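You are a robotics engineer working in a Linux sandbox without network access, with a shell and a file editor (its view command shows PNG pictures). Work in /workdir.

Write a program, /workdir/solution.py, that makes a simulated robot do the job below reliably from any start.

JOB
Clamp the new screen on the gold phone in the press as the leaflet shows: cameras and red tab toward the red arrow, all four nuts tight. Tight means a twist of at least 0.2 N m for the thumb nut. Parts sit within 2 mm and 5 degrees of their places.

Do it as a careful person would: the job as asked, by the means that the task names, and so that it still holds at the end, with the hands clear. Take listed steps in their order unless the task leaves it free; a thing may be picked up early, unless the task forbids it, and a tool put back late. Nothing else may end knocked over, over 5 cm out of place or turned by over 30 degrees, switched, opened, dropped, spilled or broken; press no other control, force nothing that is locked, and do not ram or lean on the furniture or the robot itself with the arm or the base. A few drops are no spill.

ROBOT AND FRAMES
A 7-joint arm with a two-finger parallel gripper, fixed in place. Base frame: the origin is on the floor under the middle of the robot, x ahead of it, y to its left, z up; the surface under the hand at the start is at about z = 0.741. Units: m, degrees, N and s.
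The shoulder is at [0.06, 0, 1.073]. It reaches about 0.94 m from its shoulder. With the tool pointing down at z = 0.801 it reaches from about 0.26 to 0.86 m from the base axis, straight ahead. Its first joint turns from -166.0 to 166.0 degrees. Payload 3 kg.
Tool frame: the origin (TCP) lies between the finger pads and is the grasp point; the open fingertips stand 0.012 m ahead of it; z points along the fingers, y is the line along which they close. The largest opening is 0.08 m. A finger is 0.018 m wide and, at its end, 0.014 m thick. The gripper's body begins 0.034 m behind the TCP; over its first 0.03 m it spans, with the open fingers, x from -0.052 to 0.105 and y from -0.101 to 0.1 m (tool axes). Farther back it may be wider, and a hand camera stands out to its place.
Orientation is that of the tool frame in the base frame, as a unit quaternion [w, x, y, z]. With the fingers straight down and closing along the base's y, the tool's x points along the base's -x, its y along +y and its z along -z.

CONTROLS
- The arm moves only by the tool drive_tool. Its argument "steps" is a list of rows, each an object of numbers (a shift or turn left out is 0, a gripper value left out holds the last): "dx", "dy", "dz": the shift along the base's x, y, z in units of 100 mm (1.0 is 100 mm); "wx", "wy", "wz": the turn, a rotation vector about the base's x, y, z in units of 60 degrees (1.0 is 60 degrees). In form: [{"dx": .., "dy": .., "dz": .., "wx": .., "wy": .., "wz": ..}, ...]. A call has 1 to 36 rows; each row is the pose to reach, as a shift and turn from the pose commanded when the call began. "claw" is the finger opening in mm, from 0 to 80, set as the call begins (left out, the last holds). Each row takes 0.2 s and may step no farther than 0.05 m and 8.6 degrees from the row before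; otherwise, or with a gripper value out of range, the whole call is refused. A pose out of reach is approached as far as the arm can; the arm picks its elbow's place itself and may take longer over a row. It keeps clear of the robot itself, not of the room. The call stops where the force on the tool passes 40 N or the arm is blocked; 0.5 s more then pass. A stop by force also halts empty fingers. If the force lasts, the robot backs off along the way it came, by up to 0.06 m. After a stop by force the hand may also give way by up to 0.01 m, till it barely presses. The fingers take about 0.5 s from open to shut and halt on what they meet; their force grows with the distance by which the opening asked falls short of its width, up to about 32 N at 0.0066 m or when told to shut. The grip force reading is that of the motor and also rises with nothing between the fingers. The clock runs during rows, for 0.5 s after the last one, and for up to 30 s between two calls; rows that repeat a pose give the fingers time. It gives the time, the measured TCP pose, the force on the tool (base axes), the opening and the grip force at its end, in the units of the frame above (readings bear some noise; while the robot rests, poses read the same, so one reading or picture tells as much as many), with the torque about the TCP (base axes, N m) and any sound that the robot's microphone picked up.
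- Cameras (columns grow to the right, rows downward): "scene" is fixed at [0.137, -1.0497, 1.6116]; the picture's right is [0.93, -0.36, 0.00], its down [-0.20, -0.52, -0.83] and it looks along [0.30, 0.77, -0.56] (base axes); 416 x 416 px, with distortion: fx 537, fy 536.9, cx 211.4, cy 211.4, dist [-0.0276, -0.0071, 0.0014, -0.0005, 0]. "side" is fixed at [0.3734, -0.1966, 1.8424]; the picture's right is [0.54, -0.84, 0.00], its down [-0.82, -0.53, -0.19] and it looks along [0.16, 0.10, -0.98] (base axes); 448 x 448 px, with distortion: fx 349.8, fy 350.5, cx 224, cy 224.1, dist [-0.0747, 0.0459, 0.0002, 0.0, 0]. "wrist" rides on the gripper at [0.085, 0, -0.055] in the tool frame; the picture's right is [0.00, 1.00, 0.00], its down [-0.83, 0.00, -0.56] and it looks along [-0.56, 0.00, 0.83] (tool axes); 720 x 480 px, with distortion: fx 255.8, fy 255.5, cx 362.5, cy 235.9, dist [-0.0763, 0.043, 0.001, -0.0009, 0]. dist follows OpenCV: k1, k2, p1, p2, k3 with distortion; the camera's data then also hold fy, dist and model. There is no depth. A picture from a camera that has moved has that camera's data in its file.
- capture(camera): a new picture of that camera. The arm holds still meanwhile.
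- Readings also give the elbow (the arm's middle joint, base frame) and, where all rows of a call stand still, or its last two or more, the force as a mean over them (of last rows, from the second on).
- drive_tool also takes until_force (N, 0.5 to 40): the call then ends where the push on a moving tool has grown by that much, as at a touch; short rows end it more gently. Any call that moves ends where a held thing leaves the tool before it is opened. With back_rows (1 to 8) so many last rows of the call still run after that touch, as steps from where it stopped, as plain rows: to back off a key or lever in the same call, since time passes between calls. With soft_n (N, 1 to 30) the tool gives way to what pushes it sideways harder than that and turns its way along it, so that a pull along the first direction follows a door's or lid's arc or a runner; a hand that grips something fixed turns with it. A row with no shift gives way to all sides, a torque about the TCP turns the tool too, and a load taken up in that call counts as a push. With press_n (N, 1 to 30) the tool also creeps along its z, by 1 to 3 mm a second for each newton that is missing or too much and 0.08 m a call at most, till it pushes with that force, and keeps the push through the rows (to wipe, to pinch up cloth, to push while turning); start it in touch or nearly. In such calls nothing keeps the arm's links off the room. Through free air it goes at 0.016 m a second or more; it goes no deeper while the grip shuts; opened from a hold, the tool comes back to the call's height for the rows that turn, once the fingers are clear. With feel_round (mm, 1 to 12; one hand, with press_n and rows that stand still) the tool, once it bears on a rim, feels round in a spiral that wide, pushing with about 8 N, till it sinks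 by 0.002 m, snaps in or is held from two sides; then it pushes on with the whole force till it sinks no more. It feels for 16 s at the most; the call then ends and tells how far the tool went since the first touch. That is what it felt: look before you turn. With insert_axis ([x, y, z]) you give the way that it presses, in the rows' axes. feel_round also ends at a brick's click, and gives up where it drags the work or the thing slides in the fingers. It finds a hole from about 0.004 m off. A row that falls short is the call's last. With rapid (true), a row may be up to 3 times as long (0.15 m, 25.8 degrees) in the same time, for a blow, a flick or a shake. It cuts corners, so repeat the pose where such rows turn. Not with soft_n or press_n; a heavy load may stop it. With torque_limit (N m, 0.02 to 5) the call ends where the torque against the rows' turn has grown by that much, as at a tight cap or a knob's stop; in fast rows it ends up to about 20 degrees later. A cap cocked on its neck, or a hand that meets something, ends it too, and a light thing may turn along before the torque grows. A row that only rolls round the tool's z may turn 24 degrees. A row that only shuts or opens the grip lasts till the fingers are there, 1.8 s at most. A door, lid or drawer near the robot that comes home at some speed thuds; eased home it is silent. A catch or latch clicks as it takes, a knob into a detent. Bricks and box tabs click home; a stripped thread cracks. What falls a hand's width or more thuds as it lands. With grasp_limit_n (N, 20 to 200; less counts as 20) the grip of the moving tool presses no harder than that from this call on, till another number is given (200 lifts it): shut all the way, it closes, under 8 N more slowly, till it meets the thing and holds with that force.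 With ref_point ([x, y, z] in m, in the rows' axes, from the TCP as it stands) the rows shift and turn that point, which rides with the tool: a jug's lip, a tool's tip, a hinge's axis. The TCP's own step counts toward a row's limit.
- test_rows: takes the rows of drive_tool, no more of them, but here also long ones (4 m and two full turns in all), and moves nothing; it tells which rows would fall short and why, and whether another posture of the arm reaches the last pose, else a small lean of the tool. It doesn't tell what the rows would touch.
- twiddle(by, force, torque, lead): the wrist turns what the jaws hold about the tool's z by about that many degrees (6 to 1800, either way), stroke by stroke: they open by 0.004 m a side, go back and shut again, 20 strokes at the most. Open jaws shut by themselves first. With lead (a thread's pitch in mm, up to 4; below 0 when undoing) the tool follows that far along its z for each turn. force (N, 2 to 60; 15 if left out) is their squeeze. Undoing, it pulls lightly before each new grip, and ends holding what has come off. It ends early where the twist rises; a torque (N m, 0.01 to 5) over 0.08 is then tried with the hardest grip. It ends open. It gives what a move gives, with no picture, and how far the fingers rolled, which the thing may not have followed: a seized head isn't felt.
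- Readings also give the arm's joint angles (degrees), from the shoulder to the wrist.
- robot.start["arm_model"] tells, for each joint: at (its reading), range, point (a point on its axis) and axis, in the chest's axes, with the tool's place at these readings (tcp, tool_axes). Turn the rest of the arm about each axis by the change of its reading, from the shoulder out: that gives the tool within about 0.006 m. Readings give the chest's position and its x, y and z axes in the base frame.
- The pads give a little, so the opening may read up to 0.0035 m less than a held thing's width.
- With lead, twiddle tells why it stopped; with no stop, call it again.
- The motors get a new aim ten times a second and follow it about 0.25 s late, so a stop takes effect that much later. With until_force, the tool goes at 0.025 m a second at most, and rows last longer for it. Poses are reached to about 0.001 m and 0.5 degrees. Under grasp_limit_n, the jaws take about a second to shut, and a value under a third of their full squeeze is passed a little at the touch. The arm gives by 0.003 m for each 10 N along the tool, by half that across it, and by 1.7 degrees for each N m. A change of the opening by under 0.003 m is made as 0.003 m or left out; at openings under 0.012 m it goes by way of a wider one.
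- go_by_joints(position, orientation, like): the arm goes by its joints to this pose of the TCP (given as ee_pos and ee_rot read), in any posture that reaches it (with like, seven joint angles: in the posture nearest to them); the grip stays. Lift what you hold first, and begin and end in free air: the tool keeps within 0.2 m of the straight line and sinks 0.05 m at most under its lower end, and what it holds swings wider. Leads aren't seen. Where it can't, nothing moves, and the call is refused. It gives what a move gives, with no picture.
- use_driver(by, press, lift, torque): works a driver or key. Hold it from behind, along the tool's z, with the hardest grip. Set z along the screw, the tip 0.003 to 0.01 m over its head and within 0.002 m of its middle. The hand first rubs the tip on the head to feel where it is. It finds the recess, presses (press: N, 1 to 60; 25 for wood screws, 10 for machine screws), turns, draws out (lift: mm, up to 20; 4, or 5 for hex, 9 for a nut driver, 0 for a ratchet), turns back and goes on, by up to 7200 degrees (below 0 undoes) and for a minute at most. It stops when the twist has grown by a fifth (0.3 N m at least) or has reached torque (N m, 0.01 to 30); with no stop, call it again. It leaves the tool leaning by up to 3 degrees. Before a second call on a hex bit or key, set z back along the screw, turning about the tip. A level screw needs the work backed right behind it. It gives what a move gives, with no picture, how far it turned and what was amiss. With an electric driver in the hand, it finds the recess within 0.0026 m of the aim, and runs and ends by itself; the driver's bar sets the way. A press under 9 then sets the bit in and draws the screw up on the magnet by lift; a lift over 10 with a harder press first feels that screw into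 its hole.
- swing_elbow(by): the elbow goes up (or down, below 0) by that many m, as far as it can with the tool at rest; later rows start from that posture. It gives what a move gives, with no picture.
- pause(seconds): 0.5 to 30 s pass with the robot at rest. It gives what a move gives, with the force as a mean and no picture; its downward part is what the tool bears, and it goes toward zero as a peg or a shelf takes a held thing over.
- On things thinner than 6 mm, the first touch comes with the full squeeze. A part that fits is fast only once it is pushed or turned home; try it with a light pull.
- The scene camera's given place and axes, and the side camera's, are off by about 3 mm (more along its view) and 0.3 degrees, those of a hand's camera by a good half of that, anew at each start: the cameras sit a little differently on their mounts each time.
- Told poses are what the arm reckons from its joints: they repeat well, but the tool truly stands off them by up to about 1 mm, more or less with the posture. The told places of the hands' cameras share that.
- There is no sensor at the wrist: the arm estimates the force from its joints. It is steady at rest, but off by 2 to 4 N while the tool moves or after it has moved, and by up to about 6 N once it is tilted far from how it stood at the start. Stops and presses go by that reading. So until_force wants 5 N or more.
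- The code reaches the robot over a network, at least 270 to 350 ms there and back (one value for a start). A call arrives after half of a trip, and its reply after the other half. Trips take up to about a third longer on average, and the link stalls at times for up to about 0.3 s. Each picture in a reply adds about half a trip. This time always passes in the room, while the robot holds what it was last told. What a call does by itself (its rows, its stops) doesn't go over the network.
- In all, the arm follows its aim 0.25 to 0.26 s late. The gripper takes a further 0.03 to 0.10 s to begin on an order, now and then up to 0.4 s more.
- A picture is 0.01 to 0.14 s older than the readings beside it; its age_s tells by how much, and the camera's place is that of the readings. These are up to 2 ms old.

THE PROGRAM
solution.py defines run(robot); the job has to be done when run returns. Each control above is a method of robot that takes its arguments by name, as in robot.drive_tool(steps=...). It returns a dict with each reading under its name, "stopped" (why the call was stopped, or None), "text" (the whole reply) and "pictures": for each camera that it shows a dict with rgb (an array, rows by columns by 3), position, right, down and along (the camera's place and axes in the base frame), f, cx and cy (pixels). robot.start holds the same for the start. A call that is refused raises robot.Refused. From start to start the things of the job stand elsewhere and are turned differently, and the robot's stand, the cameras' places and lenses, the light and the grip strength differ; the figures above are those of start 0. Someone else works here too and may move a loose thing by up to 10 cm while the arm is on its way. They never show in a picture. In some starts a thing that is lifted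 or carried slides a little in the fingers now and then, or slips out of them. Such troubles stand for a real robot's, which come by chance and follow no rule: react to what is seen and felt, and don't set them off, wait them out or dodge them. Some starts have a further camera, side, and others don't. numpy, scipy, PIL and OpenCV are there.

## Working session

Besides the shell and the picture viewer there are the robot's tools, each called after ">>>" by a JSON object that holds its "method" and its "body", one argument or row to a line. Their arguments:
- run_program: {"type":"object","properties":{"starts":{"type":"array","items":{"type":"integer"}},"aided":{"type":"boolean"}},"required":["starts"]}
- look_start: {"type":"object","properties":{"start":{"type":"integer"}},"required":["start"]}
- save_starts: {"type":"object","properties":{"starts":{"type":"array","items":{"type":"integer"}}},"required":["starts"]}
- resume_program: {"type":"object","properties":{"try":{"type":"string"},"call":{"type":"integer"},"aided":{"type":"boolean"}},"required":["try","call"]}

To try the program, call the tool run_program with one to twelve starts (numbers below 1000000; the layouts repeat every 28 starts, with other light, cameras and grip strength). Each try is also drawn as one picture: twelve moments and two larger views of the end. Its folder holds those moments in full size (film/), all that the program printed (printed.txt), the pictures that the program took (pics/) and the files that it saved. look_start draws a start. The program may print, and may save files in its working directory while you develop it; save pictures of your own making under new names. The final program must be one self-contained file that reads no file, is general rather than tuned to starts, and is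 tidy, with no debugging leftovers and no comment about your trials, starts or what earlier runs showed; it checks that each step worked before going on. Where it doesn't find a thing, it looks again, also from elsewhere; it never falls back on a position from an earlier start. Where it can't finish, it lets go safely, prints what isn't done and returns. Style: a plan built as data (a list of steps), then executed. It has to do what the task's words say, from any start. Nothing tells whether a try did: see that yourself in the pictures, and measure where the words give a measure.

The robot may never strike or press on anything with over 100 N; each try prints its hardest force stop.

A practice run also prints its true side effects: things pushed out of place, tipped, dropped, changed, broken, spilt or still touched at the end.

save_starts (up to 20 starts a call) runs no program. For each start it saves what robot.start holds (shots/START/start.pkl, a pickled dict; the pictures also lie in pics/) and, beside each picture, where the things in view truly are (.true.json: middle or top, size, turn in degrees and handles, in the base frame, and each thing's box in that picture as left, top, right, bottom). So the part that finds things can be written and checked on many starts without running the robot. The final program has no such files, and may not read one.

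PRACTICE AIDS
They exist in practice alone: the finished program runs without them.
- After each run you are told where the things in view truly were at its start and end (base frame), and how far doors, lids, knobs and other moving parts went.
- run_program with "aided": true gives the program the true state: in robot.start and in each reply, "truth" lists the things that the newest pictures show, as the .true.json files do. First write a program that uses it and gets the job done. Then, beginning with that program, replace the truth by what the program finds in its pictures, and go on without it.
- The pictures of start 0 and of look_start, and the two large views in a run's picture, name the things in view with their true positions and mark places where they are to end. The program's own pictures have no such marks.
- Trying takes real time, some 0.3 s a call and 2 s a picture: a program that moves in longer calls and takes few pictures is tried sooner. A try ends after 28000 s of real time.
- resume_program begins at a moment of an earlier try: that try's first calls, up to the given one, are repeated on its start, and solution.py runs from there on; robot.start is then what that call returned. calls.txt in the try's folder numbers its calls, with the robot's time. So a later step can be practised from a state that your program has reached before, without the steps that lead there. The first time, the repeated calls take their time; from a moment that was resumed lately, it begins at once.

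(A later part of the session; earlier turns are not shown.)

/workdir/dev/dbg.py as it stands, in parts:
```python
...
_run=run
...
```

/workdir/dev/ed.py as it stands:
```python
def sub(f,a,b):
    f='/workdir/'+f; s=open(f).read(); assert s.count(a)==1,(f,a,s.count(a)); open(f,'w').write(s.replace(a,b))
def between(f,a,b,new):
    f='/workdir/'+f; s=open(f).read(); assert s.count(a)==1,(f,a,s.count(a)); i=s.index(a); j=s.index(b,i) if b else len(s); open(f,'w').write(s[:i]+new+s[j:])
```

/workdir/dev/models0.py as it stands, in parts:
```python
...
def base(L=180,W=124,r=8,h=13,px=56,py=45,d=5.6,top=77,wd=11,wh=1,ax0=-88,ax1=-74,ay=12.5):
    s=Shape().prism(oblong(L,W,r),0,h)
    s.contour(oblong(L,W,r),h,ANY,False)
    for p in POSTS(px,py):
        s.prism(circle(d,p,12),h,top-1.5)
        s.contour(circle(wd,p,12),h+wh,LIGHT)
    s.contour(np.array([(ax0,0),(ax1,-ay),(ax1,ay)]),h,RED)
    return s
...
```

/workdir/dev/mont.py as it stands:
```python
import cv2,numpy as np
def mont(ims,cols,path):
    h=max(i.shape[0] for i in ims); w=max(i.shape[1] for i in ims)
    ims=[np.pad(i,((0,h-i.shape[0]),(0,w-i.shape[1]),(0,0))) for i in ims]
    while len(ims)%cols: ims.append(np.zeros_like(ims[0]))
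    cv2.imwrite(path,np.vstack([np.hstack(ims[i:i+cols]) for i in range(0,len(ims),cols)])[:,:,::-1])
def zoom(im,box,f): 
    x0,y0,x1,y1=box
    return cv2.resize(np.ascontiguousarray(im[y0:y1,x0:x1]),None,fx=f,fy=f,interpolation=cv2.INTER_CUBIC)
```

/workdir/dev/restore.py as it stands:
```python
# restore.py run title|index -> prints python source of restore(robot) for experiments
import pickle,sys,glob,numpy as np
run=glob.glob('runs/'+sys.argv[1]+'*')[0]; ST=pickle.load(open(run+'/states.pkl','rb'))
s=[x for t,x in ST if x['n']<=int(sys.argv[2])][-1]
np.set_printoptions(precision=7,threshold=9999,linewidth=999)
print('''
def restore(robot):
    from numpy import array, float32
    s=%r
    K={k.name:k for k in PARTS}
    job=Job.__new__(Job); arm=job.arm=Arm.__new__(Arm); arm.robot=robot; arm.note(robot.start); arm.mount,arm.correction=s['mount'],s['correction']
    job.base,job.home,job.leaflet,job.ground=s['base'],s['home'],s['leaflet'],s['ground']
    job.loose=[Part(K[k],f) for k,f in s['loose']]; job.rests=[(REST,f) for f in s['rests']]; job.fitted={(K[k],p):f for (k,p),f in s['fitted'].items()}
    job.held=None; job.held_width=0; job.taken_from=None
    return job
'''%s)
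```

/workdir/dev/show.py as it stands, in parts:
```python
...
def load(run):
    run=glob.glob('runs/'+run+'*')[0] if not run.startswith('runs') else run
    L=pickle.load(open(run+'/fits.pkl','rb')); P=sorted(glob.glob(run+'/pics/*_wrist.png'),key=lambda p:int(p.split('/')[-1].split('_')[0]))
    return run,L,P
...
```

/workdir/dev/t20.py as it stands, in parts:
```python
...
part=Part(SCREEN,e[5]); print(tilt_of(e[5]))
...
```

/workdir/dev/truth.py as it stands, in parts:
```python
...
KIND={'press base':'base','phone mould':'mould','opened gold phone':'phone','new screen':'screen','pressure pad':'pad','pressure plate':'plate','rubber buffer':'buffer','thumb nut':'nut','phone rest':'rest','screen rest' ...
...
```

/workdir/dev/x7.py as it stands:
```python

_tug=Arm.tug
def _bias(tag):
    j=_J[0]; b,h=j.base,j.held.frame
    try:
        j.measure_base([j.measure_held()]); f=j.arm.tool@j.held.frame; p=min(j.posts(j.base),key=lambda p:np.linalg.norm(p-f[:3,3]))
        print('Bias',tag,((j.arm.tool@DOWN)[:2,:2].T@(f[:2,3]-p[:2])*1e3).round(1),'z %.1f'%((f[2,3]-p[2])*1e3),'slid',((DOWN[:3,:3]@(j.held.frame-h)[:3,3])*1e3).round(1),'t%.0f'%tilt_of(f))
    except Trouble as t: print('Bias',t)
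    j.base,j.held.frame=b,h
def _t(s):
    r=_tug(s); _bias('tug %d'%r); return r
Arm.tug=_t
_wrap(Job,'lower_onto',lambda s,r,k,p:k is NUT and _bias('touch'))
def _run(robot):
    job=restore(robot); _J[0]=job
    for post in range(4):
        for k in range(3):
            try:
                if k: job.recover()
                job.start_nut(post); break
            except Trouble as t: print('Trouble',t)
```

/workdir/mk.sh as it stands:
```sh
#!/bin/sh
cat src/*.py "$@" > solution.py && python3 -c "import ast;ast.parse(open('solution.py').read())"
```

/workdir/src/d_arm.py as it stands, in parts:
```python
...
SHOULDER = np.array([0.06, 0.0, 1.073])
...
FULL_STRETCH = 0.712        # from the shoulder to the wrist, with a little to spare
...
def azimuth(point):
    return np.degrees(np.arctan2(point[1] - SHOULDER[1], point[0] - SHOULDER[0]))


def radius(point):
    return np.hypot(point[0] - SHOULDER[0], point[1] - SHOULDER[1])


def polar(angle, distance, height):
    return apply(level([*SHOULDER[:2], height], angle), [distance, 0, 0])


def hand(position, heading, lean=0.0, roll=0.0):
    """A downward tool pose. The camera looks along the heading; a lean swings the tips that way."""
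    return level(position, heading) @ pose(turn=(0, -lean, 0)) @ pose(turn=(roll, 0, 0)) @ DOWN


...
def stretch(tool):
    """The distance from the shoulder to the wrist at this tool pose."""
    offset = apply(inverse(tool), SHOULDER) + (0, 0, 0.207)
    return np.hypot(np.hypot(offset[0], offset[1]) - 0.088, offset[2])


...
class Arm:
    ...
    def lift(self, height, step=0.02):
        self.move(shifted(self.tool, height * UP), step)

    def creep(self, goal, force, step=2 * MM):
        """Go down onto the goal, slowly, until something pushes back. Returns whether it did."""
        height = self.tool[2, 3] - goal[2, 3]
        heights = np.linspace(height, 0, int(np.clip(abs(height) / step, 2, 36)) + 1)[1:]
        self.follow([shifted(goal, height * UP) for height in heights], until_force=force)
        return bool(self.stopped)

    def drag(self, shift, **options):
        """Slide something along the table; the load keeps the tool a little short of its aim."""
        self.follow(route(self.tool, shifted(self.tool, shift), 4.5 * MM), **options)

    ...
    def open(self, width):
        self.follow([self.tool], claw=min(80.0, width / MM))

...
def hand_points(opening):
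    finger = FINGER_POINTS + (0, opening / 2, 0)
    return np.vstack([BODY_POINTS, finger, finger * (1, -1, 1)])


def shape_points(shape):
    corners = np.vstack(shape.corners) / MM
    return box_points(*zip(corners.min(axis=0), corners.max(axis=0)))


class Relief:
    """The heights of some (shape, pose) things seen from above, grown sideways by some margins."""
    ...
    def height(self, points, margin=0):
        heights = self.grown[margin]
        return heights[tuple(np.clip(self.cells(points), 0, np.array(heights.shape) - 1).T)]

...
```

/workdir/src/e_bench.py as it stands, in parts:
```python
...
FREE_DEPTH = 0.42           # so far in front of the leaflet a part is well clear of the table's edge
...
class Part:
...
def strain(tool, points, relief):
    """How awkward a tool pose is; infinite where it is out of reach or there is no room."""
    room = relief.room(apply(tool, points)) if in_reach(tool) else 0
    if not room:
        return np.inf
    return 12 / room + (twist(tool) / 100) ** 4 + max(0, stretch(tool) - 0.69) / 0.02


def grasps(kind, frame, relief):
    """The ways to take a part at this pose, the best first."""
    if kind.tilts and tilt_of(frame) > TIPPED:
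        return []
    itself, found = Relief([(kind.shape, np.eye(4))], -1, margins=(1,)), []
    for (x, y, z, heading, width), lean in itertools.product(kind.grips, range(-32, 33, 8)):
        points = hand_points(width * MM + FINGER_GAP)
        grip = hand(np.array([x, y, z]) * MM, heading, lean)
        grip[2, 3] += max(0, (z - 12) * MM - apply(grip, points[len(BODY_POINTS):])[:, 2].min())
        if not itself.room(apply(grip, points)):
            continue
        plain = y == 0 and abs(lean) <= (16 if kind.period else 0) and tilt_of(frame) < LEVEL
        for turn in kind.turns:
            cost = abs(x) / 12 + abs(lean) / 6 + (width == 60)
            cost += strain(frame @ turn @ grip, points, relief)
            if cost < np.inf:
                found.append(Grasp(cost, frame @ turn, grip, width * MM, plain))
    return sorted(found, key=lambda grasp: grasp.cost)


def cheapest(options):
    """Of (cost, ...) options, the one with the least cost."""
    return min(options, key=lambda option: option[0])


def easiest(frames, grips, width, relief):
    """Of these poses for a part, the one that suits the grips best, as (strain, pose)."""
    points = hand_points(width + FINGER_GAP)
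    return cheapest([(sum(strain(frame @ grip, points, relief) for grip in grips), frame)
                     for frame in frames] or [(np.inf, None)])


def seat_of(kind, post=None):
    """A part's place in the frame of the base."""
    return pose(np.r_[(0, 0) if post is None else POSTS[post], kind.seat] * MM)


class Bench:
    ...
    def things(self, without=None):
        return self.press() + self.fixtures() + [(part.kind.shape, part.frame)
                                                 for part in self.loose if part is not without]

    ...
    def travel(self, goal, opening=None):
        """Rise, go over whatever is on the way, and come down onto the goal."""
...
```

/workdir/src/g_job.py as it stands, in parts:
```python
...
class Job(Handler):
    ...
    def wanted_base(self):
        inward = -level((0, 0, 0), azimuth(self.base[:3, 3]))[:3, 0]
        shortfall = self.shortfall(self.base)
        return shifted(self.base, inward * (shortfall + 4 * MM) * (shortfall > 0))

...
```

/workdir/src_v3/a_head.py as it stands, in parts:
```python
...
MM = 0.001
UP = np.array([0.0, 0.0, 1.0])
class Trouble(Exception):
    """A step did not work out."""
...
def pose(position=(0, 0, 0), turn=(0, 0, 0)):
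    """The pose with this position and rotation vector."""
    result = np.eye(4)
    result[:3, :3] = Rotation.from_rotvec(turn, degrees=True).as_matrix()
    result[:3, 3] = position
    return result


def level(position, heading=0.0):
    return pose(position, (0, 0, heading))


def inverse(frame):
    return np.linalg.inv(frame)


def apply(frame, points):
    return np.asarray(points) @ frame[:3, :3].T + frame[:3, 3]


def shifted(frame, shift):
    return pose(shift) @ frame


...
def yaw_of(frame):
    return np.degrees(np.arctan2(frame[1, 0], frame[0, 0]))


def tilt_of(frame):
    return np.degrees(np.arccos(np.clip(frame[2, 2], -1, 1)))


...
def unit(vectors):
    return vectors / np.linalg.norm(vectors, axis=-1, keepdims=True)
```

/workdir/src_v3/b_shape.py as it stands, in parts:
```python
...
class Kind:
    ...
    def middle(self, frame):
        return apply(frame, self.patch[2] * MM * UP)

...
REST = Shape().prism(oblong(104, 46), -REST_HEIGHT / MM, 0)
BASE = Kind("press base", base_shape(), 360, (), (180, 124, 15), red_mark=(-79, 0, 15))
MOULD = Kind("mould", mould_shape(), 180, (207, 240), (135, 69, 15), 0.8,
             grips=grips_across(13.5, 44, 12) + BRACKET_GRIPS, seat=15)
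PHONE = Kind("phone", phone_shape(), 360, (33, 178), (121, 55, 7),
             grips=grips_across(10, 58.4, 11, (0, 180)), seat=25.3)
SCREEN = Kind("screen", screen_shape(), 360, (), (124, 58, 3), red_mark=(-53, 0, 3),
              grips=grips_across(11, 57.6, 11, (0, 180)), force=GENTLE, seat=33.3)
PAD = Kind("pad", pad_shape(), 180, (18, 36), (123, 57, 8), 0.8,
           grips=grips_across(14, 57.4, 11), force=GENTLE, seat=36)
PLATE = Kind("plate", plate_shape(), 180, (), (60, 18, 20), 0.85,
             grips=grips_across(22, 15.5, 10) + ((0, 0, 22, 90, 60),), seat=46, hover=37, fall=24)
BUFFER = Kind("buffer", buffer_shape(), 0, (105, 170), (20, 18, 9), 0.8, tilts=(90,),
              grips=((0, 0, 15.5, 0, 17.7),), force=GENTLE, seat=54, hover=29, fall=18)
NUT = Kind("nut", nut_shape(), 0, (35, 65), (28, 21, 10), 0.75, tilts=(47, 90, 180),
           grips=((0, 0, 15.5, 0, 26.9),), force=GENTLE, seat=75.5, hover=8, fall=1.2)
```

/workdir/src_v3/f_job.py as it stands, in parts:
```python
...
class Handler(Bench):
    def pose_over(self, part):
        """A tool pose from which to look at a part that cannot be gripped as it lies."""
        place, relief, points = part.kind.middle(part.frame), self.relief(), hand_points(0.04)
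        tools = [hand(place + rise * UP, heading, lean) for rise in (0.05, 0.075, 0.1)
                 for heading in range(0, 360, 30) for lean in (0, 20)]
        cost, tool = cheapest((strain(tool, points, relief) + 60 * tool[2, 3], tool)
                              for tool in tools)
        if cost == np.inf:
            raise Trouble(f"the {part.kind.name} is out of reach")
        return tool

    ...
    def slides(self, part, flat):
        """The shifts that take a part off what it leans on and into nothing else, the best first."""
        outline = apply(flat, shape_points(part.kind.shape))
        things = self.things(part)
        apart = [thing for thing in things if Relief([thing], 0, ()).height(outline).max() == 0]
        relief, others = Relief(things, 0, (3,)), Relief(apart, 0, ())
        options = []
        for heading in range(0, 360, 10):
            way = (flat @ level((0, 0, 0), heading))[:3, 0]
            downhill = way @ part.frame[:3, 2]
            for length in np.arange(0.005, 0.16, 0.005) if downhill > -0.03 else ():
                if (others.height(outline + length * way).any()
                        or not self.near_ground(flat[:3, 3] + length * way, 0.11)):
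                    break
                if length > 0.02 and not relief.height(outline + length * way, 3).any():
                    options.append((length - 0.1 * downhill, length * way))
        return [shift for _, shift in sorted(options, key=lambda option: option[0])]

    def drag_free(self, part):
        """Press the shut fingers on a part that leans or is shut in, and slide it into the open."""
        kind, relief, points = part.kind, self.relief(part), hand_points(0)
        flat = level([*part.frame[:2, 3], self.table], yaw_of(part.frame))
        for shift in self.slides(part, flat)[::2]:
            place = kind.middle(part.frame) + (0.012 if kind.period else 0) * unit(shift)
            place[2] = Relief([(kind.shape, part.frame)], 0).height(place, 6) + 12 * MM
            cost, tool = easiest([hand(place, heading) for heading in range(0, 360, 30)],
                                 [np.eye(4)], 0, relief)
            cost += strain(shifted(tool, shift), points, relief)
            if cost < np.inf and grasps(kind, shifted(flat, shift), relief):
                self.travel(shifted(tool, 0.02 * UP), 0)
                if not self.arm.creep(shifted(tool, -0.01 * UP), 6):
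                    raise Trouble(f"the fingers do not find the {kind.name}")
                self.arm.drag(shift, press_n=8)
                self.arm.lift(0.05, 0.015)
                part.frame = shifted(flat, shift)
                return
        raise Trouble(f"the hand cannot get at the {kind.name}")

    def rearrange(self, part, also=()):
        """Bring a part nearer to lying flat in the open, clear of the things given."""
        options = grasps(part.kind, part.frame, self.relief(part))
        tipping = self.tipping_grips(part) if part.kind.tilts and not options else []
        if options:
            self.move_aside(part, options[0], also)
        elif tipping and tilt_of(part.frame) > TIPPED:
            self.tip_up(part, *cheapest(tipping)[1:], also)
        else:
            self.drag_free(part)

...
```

View /workdir/runs/024_start100/film.png

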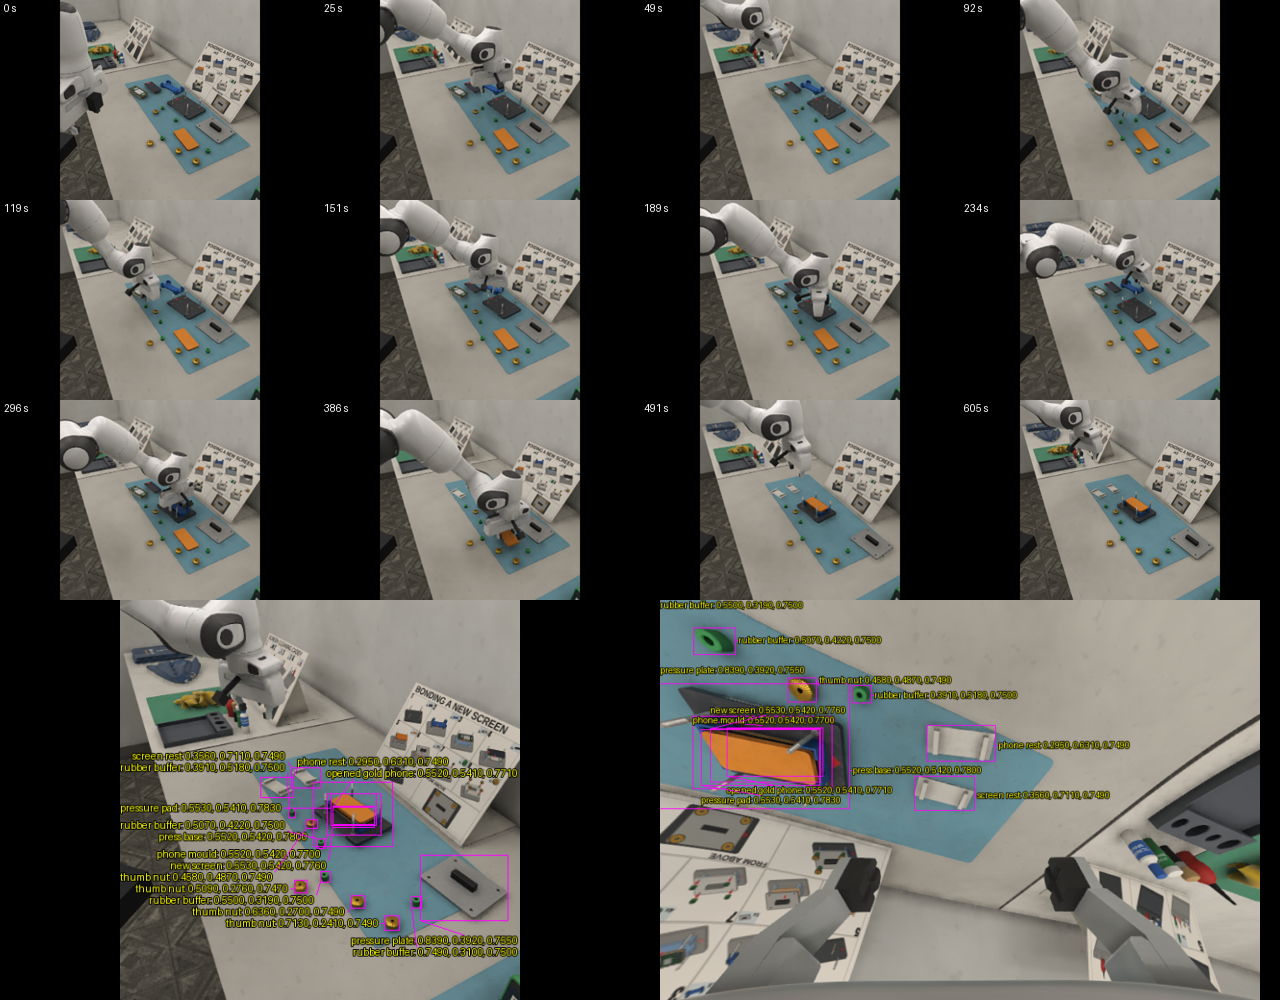

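```bash
cd /workdir && cat dev/lay2.py dev/truth.py; for f in runs/02[1-4]*/debug.txt; do echo $f $(grep -c Trouble $f); grep "^Trouble\|^Not" $f | cut -c1-140; done
```

```text
exec(open('dev/lib.py').read())
ims=[]
for s in range(28):
    d=start(s); v=View(d['pictures']['side' if 'side' in d['pictures'] else 'scene'])
    T=things(s); b=[t for t in T if t['name']=='press base'][0]['centre']; az=np.arctan2(b[1],b[0]-.06)
    res=.0035; U,W=np.meshgrid(np.arange(.6,-.6,-res),np.arange(1.05,.0,-res))
    R=level((.06,0,0),np.degrees(az)); P=apply(R,np.stack([W,U,0*U+.742],-1))
    im=np.clip(v.sample(v.project(P)),0,255).astype(np.uint8).copy()
    def px(p): q=apply(inverse(R),np.c_[p[:,:2],np.zeros(len(p))]); return np.c_[(.6-q[:,1])/res,(1.05-q[:,0])/res].astype(np.int32)
    for r in (.4,.8): cv2.polylines(im,[px(circle(2*r,(.06,0),200))],True,(255,0,0),1)
    pts=np.float32([t['centre'][:2] for t in T if t['name'] in KIND]); cv2.polylines(im,[px(cv2.convexHull(pts)[:,0])],True,(255,255,0),1)
    cv2.circle(im,tuple(px(np.array([d['ee_pos']]))[0]),3,(255,0,255),-1)
    cv2.putText(im,'%d az%.0f'%(s,np.degrees(az)),(5,290),0,.6,(255,0,255),2); ims.append(im)
mont(ims,6,'view/a.png')
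import json,pickle,numpy as np
KIND={'press base':'base','phone mould':'mould','opened gold phone':'phone','new screen':'screen','pressure pad':'pad','pressure plate':'plate','rubber buffer':'buffer','thumb nut':'nut','phone rest':'rest','screen rest':'rest'}
def start(s): return pickle.load(open(f'shots/{s}/start.pkl','rb'))
def things(s):
    best=[]
    for c in start(s)['pictures']:
        for t in json.load(open(f'shots/{s}/pics/000_{c}.true.json'))['things']:
            if not any(u['name']==t['name'] and u['centre']==t['centre'] for u in best): best.append(t)
    return best
runs/021_start57/debug.txt 2
Trouble with the step 'screen': the hand cannot get at the screen.
Trouble with the step 'screen': the hand cannot get at the screen.
Not done: screen.
runs/021_start58/debug.txt 0
runs/021_start61/debug.txt 2
Trouble with the step 'screen': the hand cannot get at the screen.
Trouble with the step 'screen': the hand cannot get at the screen.
Not done: screen.
runs/022_start57/debug.txt 2
Trouble with the step 'tighten the four nuts crosswise': the nuts do not become tight.
Trouble with the step 'tighten the four nuts crosswise': the nuts do not become tight.
runs/022_start61/debug.txt 7
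Trouble with the step 'set the mould on the two pins': the arm was stopped (stopped in row 3: the held thing left the tool; the commanded po
Trouble with the step 'screw a nut onto post 3': the arm was stopped (stopped in row 3: the force on the tool passed its limit at 40 N (the 
Trouble with the step 'screw a nut onto post 4': the base is not where it was.
Trouble with the step 'screw a nut onto post 4': the base is not where it was.
Trouble with the step 'screw a nut onto post 4': the base is not where it was.
Trouble with the step 'screw a nut onto post 4': the base is not where it was.
Trouble with the step 'screw a nut onto post 4': the base is not where it was.
Not done: screw a nut onto post 4; tighten the four nuts crosswise; take the hand away.
runs/022_start62/debug.txt 2
Trouble with the step 'put a buffer on post 3': the base is not where it was.
Trouble with the step 'put a buffer on post 3': the base is not where it was.
runs/022_start65/debug.txt 6
Trouble with the step 'put a buffer on post 1': the base is not where it was.
Trouble with the step 'screw a nut onto post 3': the base is not where it was.
Trouble with the step 'screw a nut onto post 3': the base is not where it was.
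Trouble with the step 'screw a nut onto post 3': the base is not where it was.
Trouble with the step 'screw a nut onto post 3': the base is not where it was.
Trouble with the step 'screw a nut onto post 3': the base is not where it was.
Not done: screw a nut onto post 3; screw a nut onto post 4; tighten the four nuts crosswise; take the hand away.
runs/022_start67/debug.txt 3
Trouble with the step 'bring the press within reach': the arm was stopped (stopped in row 3: the held thing left the tool; the commanded pos
Trouble with the step 'tighten the four nuts crosswise': the nuts do not become tight.
Trouble with the step 'tighten the four nuts crosswise': the nuts do not become tight.
runs/022_start70/debug.txt 3
Trouble with the step 'bring the press within reach': the arm does not reach a pose.
Trouble with the step 'lay the screen on the phone, red tab toward the arrow': the arm was stopped (stopped in row 4: the held thing left th
Trouble with the step 'put a buffer on post 3': the base is not where it was.
runs/022_start72/debug.txt 6
Trouble with the step 'bring the press within reach': the arm does not reach a pose.
Trouble with the step 'set the mould on the two pins': there is no free place for the mould.
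Trouble with the step 'set the mould on the two pins': there is no free place for the mould.
Trouble with the step 'set the mould on the two pins': there is no free place for the mould.
Trouble with the step 'set the mould on the two pins': there is no free place for the mould.
Trouble with the step 'set the mould on the two pins': there is no free place for the mould.
Not done: set the mould on the two pins; lay the phone in the mould, cameras toward the arrow; lean; lay the screen on the phone, red tab to
runs/022_start78/debug.txt 6
Trouble with the step 'clear the room round the press': the nut is not in the fingers.
Trouble with the step 'set the mould on the two pins': there is no free place for the mould.
Trouble with the step 'set the mould on the two pins': there is no free place for the mould.
Trouble with the step 'set the mould on the two pins': there is no free place for the mould.
Trouble with the step 'set the mould on the two pins': there is no free place for the mould.
Trouble with the step 'set the mould on the two pins': there is no free place for the mould.
Not done: set the mould on the two pins; lay the phone in the mould, cameras toward the arrow; lean; lay the screen on the phone, red tab to
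runs/024_start100/debug.txt 5
Trouble with the step 'slide the plate onto the four posts': the plate is not in the fingers.
Trouble with the step 'slide the plate onto the four posts': the plate is out of reach.
Trouble with the step 'slide the plate onto the four posts': the plate is out of reach.
Trouble with the step 'slide the plate onto the four posts': the plate is out of reach.
Trouble with the step 'slide the plate onto the four posts': the plate is out of reach.
Not done: slide the plate onto the four posts; put a buffer on post 1; put a buffer on post 2; put a buffer on post 3; put a buffer on post 
runs/024_start101/debug.txt 1
Trouble with the step 'put a buffer on post 3': the arm was stopped (stopped in row 5: the held thing left the tool; the commanded pose is n
runs/024_start104/debug.txt 8
Trouble with the step 'screw a nut onto post 1': the arm was stopped (stopped in row 4: the held thing left the tool; the commanded pose is 
Trouble with the step 'screw a nut onto post 3': the nut is not on its post.
Trouble with the step 'screw a nut onto post 3': the nut is out of reach.
Trouble with the step 'screw a nut onto post 4': the nut is out of reach.
Trouble with the step 'screw a nut onto post 4': the nut is out of reach.
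Trouble with the step 'screw a nut onto post 4': the nut is out of reach.
Trouble with the step 'screw a nut onto post 4': the nut is out of reach.
Trouble with the step 'screw a nut onto post 4': the nut is out of reach.
Not done: screw a nut onto post 4; tighten the four nuts crosswise; put the press back near its first place; take the hand away.
runs/024_start106/debug.txt 1
Trouble with the step 'screw a nut onto post 1': the arm was stopped (stopped in row 4: the held thing left the tool; the commanded pose is 
runs/024_start84/debug.txt 3
Trouble with the step 'slide the plate onto the four posts': the plate does not sit right in the fingers.
Trouble with the step 'screw a nut onto post 4': the arm was stopped (stopped in row 4: the held thing left the tool; the commanded pose is 
Trouble with the step 'screw a nut onto post 4': the arm was stopped (stopped in row 4: the held thing left the tool; the commanded pose is 
runs/024_start93/debug.txt 1
Trouble with the step 'screw a nut onto post 4': the nut is not on its post.
runs/024_start94/debug.txt 0
runs/024_start95/debug.txt 0
runs/024_start96/debug.txt 1
Trouble with the step 'slide the plate onto the four posts': the plate is out of reach.
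runs/024_start99/debug.txt 0
```

```bash
cd /workdir && python3 - <<'E'
exec(open('dev/lib.py').read())
for z in (0.757,0.765,0.79,0.81,0.85):
    print(z,[(l,round(max(r for r in np.arange(.6,1,.002) if stretch(hand(polar(0,r,z),0,l))<FULL_STRETCH),3)) for l in (0,8,16,24,32,40,48,60)])
R={}
for s in range(28):
    for t in things(s):
        if t['name'] in KIND: R.setdefault(KIND[t['name']],[]).append(radius(t['centre']))
for k,v in R.items(): print(k,np.percentile(v,[0,10,50,75,90,100]).round(3))
E
```

```text
0.757 [(0, np.float64(0.79)), (8, np.float64(0.816)), (16, np.float64(0.838)), (24, np.float64(0.856)), (32, np.float64(0.87)), (40, np.float64(0.878)), (48, np.float64(0.882)), (60, np.float64(0.874))]
0.765 [(0, np.float64(0.792)), (8, np.float64(0.818)), (16, np.float64(0.84)), (24, np.float64(0.858)), (32, np.float64(0.872)), (40, np.float64(0.882)), (48, np.float64(0.884)), (60, np.float64(0.876))]
0.79 [(0, np.float64(0.794)), (8, np.float64(0.822)), (16, np.float64(0.844)), (24, np.float64(0.864)), (32, np.float64(0.878)), (40, np.float64(0.888)), (48, np.float64(0.892)), (60, np.float64(0.886))]
0.81 [(0, np.float64(0.796)), (8, np.float64(0.824)), (16, np.float64(0.848)), (24, np.float64(0.868)), (32, np.float64(0.882)), (40, np.float64(0.894)), (48, np.float64(0.898)), (60, np.float64(0.894))]
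0.85 [(0, np.float64(0.798)), (8, np.float64(0.826)), (16, np.float64(0.852)), (24, np.float64(0.872)), (32, np.float64(0.89)), (40, np.float64(0.902)), (48, np.float64(0.908)), (60, np.float64(0.906))]
base [0.595 0.613 0.667 0.712 0.761 0.792]
mould [0.429 0.726 0.817 0.835 0.856 0.889]
phone [0.459 0.503 0.579 0.619 0.656 0.704]
screen [0.573 0.629 0.696 0.739 0.751 0.781]
pad [0.426 0.473 0.573 0.6   0.677 0.7  ]
plate [0.63  0.664 0.708 0.783 0.84  0.89 ]
buffer [0.322 0.412 0.537 0.651 0.714 0.848]
nut [0.295 0.404 0.528 0.625 0.718 0.816]
rest [0.464 0.545 0.613 0.659 0.74  0.781]
```

```bash
cd /workdir && python3 - <<'E'
exec(open('dev/ed.py').read())
sub('src/e_bench.py','range(-32, 33, 8)','range(-40, 33, 8)')
between('src/f_job.py','        place, relief, points = part.kind.middle(part.frame), self.relief(), hand_points(0.04)','        if cost == np.inf:','''        place, relief, points = part.kind.middle(part.frame), self.relief(), hand_points(0.04)
        tools = [hand(apply(level(place, heading), (-back, 0, rise)), heading, lean)
                 for rise in (0.05, 0.075, 0.1) for back in (0, 0.06, 0.12)
                 for heading in range(0, 360, 30) for lean in (0, 20)]
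        cost, tool = cheapest((strain(tool, points, relief)
                               + 60 * np.linalg.norm(tool[:3, 3] - place), tool) for tool in tools)
''')
between('src/f_job.py','    def drag_free(','    def rearrange','''    def pressing_pose(self, part, shift, relief):
        """Where to press the shut fingers on a part to give it this shift, as (cost, tool pose)."""
        kind, options = part.kind, [(np.inf, None)]
        top = Relief([(kind.shape, part.frame)], 0)
        for ahead in (0.012, 0.03, 0.045) if kind.period else (0,):
            tip = kind.middle(part.frame) + ahead * unit(shift)
            if ahead < 0.02 or top.height(tip + 0.01 * unit(shift)):
                tip[2] = top.height(tip, 6)
                for lean in (0, -32, 30):
                    tools = [hand(tip, heading, lean) @ pose((0, 0, -12 * MM))
                             for heading in range(0, 360, 30)]
                    tools = [tool for tool in tools
                             if strain(shifted(tool, shift), hand_points(0), relief) < np.inf]
                    cost, tool = easiest(tools, [np.eye(4)], 0, relief)
                    options.append((cost + abs(lean) / 10 + 20 * ahead, tool))
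        return cheapest(options)

    def drag_free(self, part):
        """Slide a part that leans, is shut in or lies too far off into the open."""
        kind, relief, options = part.kind, self.relief(part), [(np.inf, None, None)]
        flat = level([*part.frame[:2, 3], self.table], yaw_of(part.frame))
        for effort, shift in self.slides(part, flat)[::2]:
            if 80 * effort > cheapest(options)[0] - 3:
                break
            found = grasps(kind, shifted(flat, shift), relief)
            if found:
                cost, tool = self.pressing_pose(part, shift, relief)
                options.append((80 * effort + found[0].cost + cost, tool, shift))
        cost, tool, shift = cheapest(options)
        if cost == np.inf:
            raise Trouble(f"the hand cannot get at the {kind.name}")
        self.travel(shifted(tool, 0.02 * UP), 0)
        if not self.arm.creep(shifted(tool, -0.01 * UP), 6):
            raise Trouble(f"the fingers do not find the {kind.name}")
        self.arm.drag(shift, press_n=14 if kind is PLATE else 8, insert_axis=[0, 0, -1])
        self.arm.lift(0.05, 0.015)
        part.frame = shifted(flat, shift)

''')
sub('src/f_job.py','''        """The shifts that take a part off what it leans on and into nothing else, the best first."""''','''        """The (effort, shift) slides off what a part leans on and into nothing else, in order."""''')
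sub('src/f_job.py','''        return [shift for _, shift in sorted(options, key=lambda option: option[0])]''','''        return sorted(options, key=lambda option: option[0])''')
E
./mk.sh; cat dev/t20.py | head -40; ls runs/024*/states.pkl
```

```text
exec(open('dev/off.py').read())
job,L,V=offline('021_start57')
e=[e for e in L if e[0]=='measure'][-1]
T=job.table
job.rests=[(REST,level((.633,.346,T+.014),-78))]
part=Part(SCREEN,e[5]); print(tilt_of(e[5]))
job.loose=[part,Part(MOULD,level((.74,.388,T),89)),Part(PHONE,level((.462,.23,T+.014),-59))]
flat=level([*part.frame[:2,3],T],yaw_of(part.frame))
t0=time.time(); S=job.slides(part,flat); print(len(S),np.round(S[:8],3),time.time()-t0)
t0=time.time(); print(job.free_spot(NUT,[hand(.0155*UP,0,e) for e in LEANS],.027)[:3,3],time.time()-t0)
t0=time.time(); print(job.free_spot(PLATE,[hand(.022*UP,0,16)],.016)[:3,3],time.time()-t0)
runs/024_start100/states.pkl
runs/024_start101/states.pkl
runs/024_start104/states.pkl
runs/024_start106/states.pkl
runs/024_start84/states.pkl
runs/024_start93/states.pkl
runs/024_start94/states.pkl
runs/024_start95/states.pkl
runs/024_start96/states.pkl
runs/024_start99/states.pkl
```

```bash
cd /workdir && python3 - <<'E'
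exec(open('dev/lib.py').read())
for f in sorted(glob.glob('runs/024*/states.pkl')):
    ST=pickle.load(open(f,'rb')); s=ST[4][1]; foot=level(s['leaflet'][:3,3],yaw_of(s['leaflet'])); d=inverse(foot)@s['home']
    print(f,d[:3,3].round(3),round(yaw_of(d)),'foot yaw',round(yaw_of(foot)),'az',round(azimuth(s['home'][:3,3])),'tilt',round(tilt_of(s['leaflet'])),'robot',apply(inverse(foot),SHOULDER).round(2))
print(sorted({t['name'] for s in range(28) for t in things(s)}))
E
```

```text
runs/024_start100/states.pkl [ 0.001 -0.121 -0.002] 10 foot yaw -45 az 47 tilt 61 robot [ 0.03 -0.91  0.33]
runs/024_start101/states.pkl [-0.032 -0.169 -0.003] 180 foot yaw -134 az -40 tilt 61 robot [ 0.01 -0.8   0.33]
runs/024_start104/states.pkl [-0.059 -0.125 -0.003] -1 foot yaw -43 az 60 tilt 60 robot [ 0.1  -0.87  0.33]
runs/024_start106/states.pkl [ 0.045 -0.189 -0.003] -72 foot yaw -91 az 10 tilt 61 robot [ 0.16 -0.79  0.33]
runs/024_start84/states.pkl [ 0.106 -0.1   -0.004] -3 foot yaw -90 az -1 tilt 60 robot [ 0.09 -0.78  0.33]
runs/024_start93/states.pkl [ 0.07  -0.148 -0.004] 91 foot yaw -92 az -5 tilt 60 robot [ 0.03 -0.78  0.33]
runs/024_start94/states.pkl [ 0.022 -0.131 -0.002] -1 foot yaw -88 az 14 tilt 62 robot [ 0.17 -0.8   0.33]
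runs/024_start95/states.pkl [ 0.028 -0.101 -0.003] 2 foot yaw -45 az 51 tilt 61 robot [ 0.11 -0.85  0.33]
runs/024_start96/states.pkl [ 0.063 -0.155 -0.002] 39 foot yaw -45 az 52 tilt 61 robot [ 0.15 -0.86  0.33]
runs/024_start99/states.pkl [ 0.019 -0.119 -0.003] 0 foot yaw -44 az 53 tilt 61 robot [ 0.12 -0.86  0.33]
['green phone', 'new screen', 'opened gold phone', 'phone mould', 'phone rest', 'press base', 'pressure pad', 'pressure plate', 'red phone', 'rubber buffer', 'screen rest', 'thumb nut']
```

```bash
cd /workdir && cat > dev/t25.py <<'E'
exec(open('dev/lib.py').read())
KN={'mould':MOULD,'phone':PHONE,'screen':SCREEN,'pad':PAD,'plate':PLATE,'buffer':BUFFER,'nut':NUT}
class Stop(Exception): pass
def mk(s):
    T=things(s); job=Job.__new__(Job); job.held=None; job.fitted={}; job.rests=[]; job.loose=[]
    for t in T:
        k=KIND.get(t['name']); F=level([*t['centre'][:2],t['foot_top_z'][0]],t['yaw'])
        if k=='base': job.base=job.home=F
        elif k=='rest': job.rests.append((REST,level([*t['centre'][:2],.756],t['yaw'])))
        elif k: job.loose.append(Part(KN[k],F))
    yaw=45*round((azimuth(job.base[:3,3])-90-5)/45); F=level(job.base[:3,3],yaw); job.leaflet=None
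    y=max(apply(inverse(F)@f,np.vstack(sh.corners))[:,1].max() for sh,f in job.things())
    y=min(y,max(.1,apply(inverse(F)@job.base,np.vstack(BASE.shape.corners))[:,1].max()+.04))
    job.leaflet=F@pose((0,y,0),(61,0,0))
    pl=np.vstack([apply(inverse(job.foot),[job.base[:3,3]]+[p.frame[:3,3] for p in job.loose])[:,:2],(0,-FREE_DEPTH)]); job.ground=pl.min(0),pl.max(0)
    def stop(*a,**k): raise Stop
    job.travel=stop
    return job
if __name__=='__main__':
  from collections import Counter
  C=Counter(); rng=np.random.default_rng(int(sys.argv[1]))
  for s in range(int(sys.argv[1]),28,2):
    job=mk(s); job.base=job.wanted_base()
    for kind in (MOULD,PHONE,SCREEN,PAD,PLATE,BUFFER,NUT):
        parts=[p for p in job.loose if p.kind is kind]
        for n,part in enumerate(parts):
            F=part.frame; R=job.relief(part)
            for a in [None]+list(rng.uniform(0,360,8 if kind.period else 2)):
                part.frame=F if a is None else shifted(F,level((0,0,0),a)[:3,0]*.1); 
                if a is not None:
                    part.frame[2,3]=job.table
                    if R.height(apply(part.frame,shape_points(kind.shape)),3).max()>job.table: continue
                r=radius(part.frame[:3,3]); t0=time.time()
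                if grasps(kind,part.frame,R): C[kind.name,'grasp']+=1; continue
                try: job.pose_over(part); job.drag_free(part)
                except Stop: C[kind.name,'drag']+=1; print(s,kind.name,a and round(a),'r %.3f drag %.0fs'%(r,time.time()-t0),flush=True)
                except Trouble as e: C[kind.name,'FAIL']+=1; print(s,kind.name,a and round(a),'r %.3f'%r,e,'%.0fs'%(time.time()-t0),flush=True)
            job.loose.remove(part); post=None if kind.period else n; job.fitted[kind,post]=seat_of(kind,post)
  print(sorted(C.items()))
E
export OMP_NUM_THREADS=1 OPENBLAS_NUM_THREADS=1; (timeout 560 python3 dev/t25.py 0 > /tmp/a0 2>&1 &  timeout 560 python3 dev/t25.py 1 > /tmp/a1 2>&1; wait); cat /tmp/a0 /tmp/a1
```

```text
0 screen 311 r 0.688 drag 2s
0 buffer None r 0.575 drag 10s
2 screen 344 r 0.779 drag 3s
2 screen 358 r 0.790 drag 4s
2 screen 342 r 0.777 drag 2s
2 pad 336 r 0.631 drag 1s
2 plate 334 r 0.886 drag 13s
2 plate 348 r 0.884 drag 16s
2 plate 311 r 0.878 drag 20s
2 plate 353 r 0.882 drag 16s
2 plate 345 r 0.885 drag 19s
2 nut 335 r 0.861 the hand cannot get at the nut 13s
4 nut 176 r 0.206 the hand cannot get at the nut 0s
6 screen 60 r 0.829 drag 14s
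6 screen 70 r 0.830 drag 14s
6 pad 2 r 0.678 drag 1s
6 buffer 23 r 0.708 drag 1s
8 mould 59 r 0.927 the hand cannot get at the mould 10s
8 screen 347 r 0.776 drag 2s
10 screen 14 r 0.817 drag 7s
10 buffer None r 0.803 the hand cannot get at the buffer 12s
10 nut None r 0.816 the hand cannot get at the nut 20s
12 mould 80 r 0.950 the hand cannot get at the mould 15s
12 screen 49 r 0.858 drag 13s
12 screen 86 r 0.865 drag 11s
12 plate None r 0.890 drag 16s
12 plate 351 r 0.969 the hand cannot get at the plate 10s
12 buffer 15 r 0.835 the hand cannot get at the buffer 12s
14 screen 62 r 0.878 drag 9s
14 buffer None r 0.679 drag 12s
16 screen 69 r 0.870 drag 11s
16 screen 42 r 0.862 drag 14s
16 screen 78 r 0.869 drag 12s
16 screen 27 r 0.849 drag 8s
16 buffer None r 0.678 the hand cannot get at the buffer 12s
16 buffer None r 0.688 the hand cannot get at the buffer 26s
20 screen 31 r 0.817 drag 5s
20 buffer None r 0.674 the hand cannot get at the buffer 32s
22 mould 52 r 0.927 the hand cannot get at the mould 10s
22 mould 49 r 0.928 the hand cannot get at the mould 9s
22 buffer None r 0.782 the hand cannot get at the buffer 13s
22 buffer None r 0.767 the hand cannot get at the buffer 8s
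22 nut None r 0.758 the hand cannot get at the nut 5s
24 screen 163 r 0.663 drag 2s
26 mould 352 r 0.960 the hand cannot get at the mould 8s
26 screen 12 r 0.835 drag 10s
3 buffer None r 0.709 the hand cannot get at the buffer 2s
5 phone 73 r 0.581 drag 1s
5 screen 350 r 0.721 drag 1s
9 phone 304 r 0.492 drag 3s
9 plate 318 r 0.921 drag 6s
11 plate 341 r 0.930 the hand cannot get at the plate 11s
11 plate 24 r 0.962 the hand cannot get at the plate 5s
11 plate 19 r 0.961 the hand cannot get at the plate 6s
13 screen 13 r 0.755 drag 2s
15 mould 108 r 0.948 the hand cannot get at the mould 9s
15 mould 168 r 0.860 drag 5s
15 mould 98 r 0.956 the hand cannot get at the mould 10s
15 mould 103 r 0.952 the hand cannot get at the mould 9s
15 screen 61 r 0.843 drag 11s
15 screen 14 r 0.802 drag 1s
15 screen 33 r 0.825 drag 8s
15 buffer 313 r 0.820 the hand cannot get at the buffer 2s
21 mould 27 r 0.919 the hand cannot get at the mould 8s
21 mould 25 r 0.919 the hand cannot get at the mould 8s
21 mould 32 r 0.919 the hand cannot get at the mould 10s
21 nut 202 r 0.224 the hand cannot get at the nut 0s
23 mould 14 r 0.924 drag 17s
23 mould 37 r 0.926 the hand cannot get at the mould 17s
23 mould 1 r 0.917 drag 16s
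23 phone 219 r 0.476 drag 3s
23 screen 191 r 0.634 drag 1s
23 screen 179 r 0.640 drag 2s
23 screen 185 r 0.637 drag 1s
25 pad 30 r 0.680 drag 2s
27 screen 350 r 0.773 drag 2s
27 nut None r 0.600 the hand cannot get at the nut 33s
[(('buffer', 'FAIL'), 2), (('buffer', 'grasp'), 141), (('mould', 'FAIL'), 7), (('mould', 'drag'), 3), (('mould', 'grasp'), 52), (('nut', 'FAIL'), 2), (('nut', 'grasp'), 141), (('pad', 'drag'), 1), (('pad', 'grasp'), 73), (('phone', 'drag'), 3), (('phone', 'grasp'), 52), (('plate', 'FAIL'), 3), (('plate', 'drag'), 1), (('plate', 'grasp'), 43), (('screen', 'drag'), 9), (('screen', 'grasp'), 56)]
```

```bash
cd /workdir && cat > dev/cont.sh <<'E'
#!/bin/sh
# cont.sh run call first_step_index [extra files]: continue the plan from a logged state
python3 dev/restore.py $1 $2 > /tmp/rs.py
cat > /tmp/ct.py <<F

PLAN=PLAN[$3:]
_Job=Job
def _mk(robot):
    global Job
    Job=_Job; return restore(robot)
Job=_mk
F
shift 3
./mk.sh dev/dbg.py /tmp/rs.py "$@" /tmp/ct.py
E
chmod +x dev/cont.sh; python3 - <<'E'
s=open('/workdir/dev/x7.py').read(); open('/workdir/dev/bias.py','w').write(s[:s.index('def _run(')])
E
dev/cont.sh 024_start100 247 10 dev/bias.py; sed -n 245,249p runs/024_start100/calls.txt | cut -c1-150
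```

```text
245 447.8 s capture
246 450.5 s drive_tool
247 450.9 s capture
248 466.0 s drive_tool
249 467.2 s drive_tool
```

>>> {"method": "resume_program", "body": {
  "try": "024_start100",
  "call": 247,
  "aided": true
}}

```text
start 100: the program ran to its end; ended at 1958 s after 700 calls; force stops 0; side effects: none; picture: runs/027_start100/film.png
truly, at the start (base frame, m): press base middle [0.596, 0.583, 0.78], turned -35.0 degrees; phone mould middle [0.47, 0.749, 0.755], turned -28.0 degrees; opened gold phone middle [0.295, 0.631, 0.76], turned -28.0 degrees; new screen middle [0.356, 0.711, 0.757], turned -39.0 degrees; pressure pad middle [0.648, 0.35, 0.747], turned -45.0 degrees; pressure plate middle [0.763, 0.455, 0.755], turned -36.0 degrees; rubber buffer middle [0.481, 0.531, 0.75], turned 180.0 degrees; rubber buffer middle [0.55, 0.319, 0.75], turned -42.0 degrees; rubber buffer middle [0.749, 0.31, 0.75], turned -70.0 degrees; rubber buffer middle [0.574, 0.457, 0.75], turned -40.0 degrees; thumb nut middle [0.458, 0.487, 0.749], turned -161.0 degrees; thumb nut middle [0.636, 0.27, 0.749], turned -108.0 degrees; thumb nut middle [0.713, 0.241, 0.749], turned -177.0 degrees; thumb nut middle [0.509, 0.276, 0.747], turned -125.0 degrees
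truly, at the end (base frame, m): press base middle [0.55, 0.539, 0.78], turned -35.0 degrees; phone mould middle [0.55, 0.539, 0.77], turned -35.0 degrees; opened gold phone middle [0.55, 0.539, 0.77], turned -35.0 degrees; new screen middle [0.55, 0.54, 0.776], turned -35.0 degrees; pressure pad middle [0.55, 0.539, 0.782], turned -35.0 degrees; pressure plate middle [0.55, 0.54, 0.8], turned -35.0 degrees; rubber buffer middle [0.53, 0.609, 0.803], turned -154.0 degrees; rubber buffer middle [0.621, 0.544, 0.803], turned -54.0 degrees; rubber buffer middle [0.478, 0.535, 0.803], turned -59.0 degrees; rubber buffer middle [0.569, 0.47, 0.803], turned -48.0 degrees; thumb nut middle [0.57, 0.47, 0.819], turned -180.0 degrees; thumb nut middle [0.478, 0.535, 0.819], turned 11.0 degrees; thumb nut middle [0.622, 0.544, 0.819], turned -158.0 degrees; thumb nut middle [0.53, 0.608, 0.819], turned -88.0 degrees; phone rest middle [0.295, 0.631, 0.749], turned -28.0 degrees; screen rest middle [0.356, 0.711, 0.749], turned -39.0 degrees
Dragged plate [787.7, 372.6, 740.5] y143.8 t0.0
Dragged plate [801.3, 377.6, 740.5] y143.9 t0.0
Dragged plate [788.0, 373.3, 740.5] y143.3 t0.0
Bias touch [ 0.9 -0.1] z 75.8 slid [1.1 0.  0. ] t0
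Bias tug 1 [ 1.4 -0.1] z 75.2 slid [1.1 0.  0. ] t0
Bias touch [-0.6  0.2] z 76.3 slid [-0.8  0.   1.3] t0
Bias tug 1 [0.4 0.1] z 75.9 slid [-0.6  0.2  1.2] t1
Bias touch [-0.3 -0.1] z 76.3 slid [0.1 0.  0. ] t0
Bias tug 1 [0.1 0.2] z 75.6 slid [2.2 0.  0. ] t0
Bias touch [0.1 0. ] z 76.2 slid [ 0.1 -0.   0. ] t0
Bias tug 1 [1. 0.] z 75.3 slid [ 0. -0.  0.] t0
Trouble with the step 'put the press back near its first place': the press cannot be pushed back.
Trouble with the step 'put the press back near its first place': the press cannot be pushed back.
Trouble with the step 'put the press back near its first place': the press cannot be pushed back.
Trouble with the step 'put the press back near its first place': the press cannot be pushed back.
Trouble with the step 'put the press back near its first place': the press cannot be pushed back.
Not done: put the press back near its first place; take the hand away. | last: == #698 t1954 cpu133 put the press back near its first place 0000001011111111 grip 32.9
```

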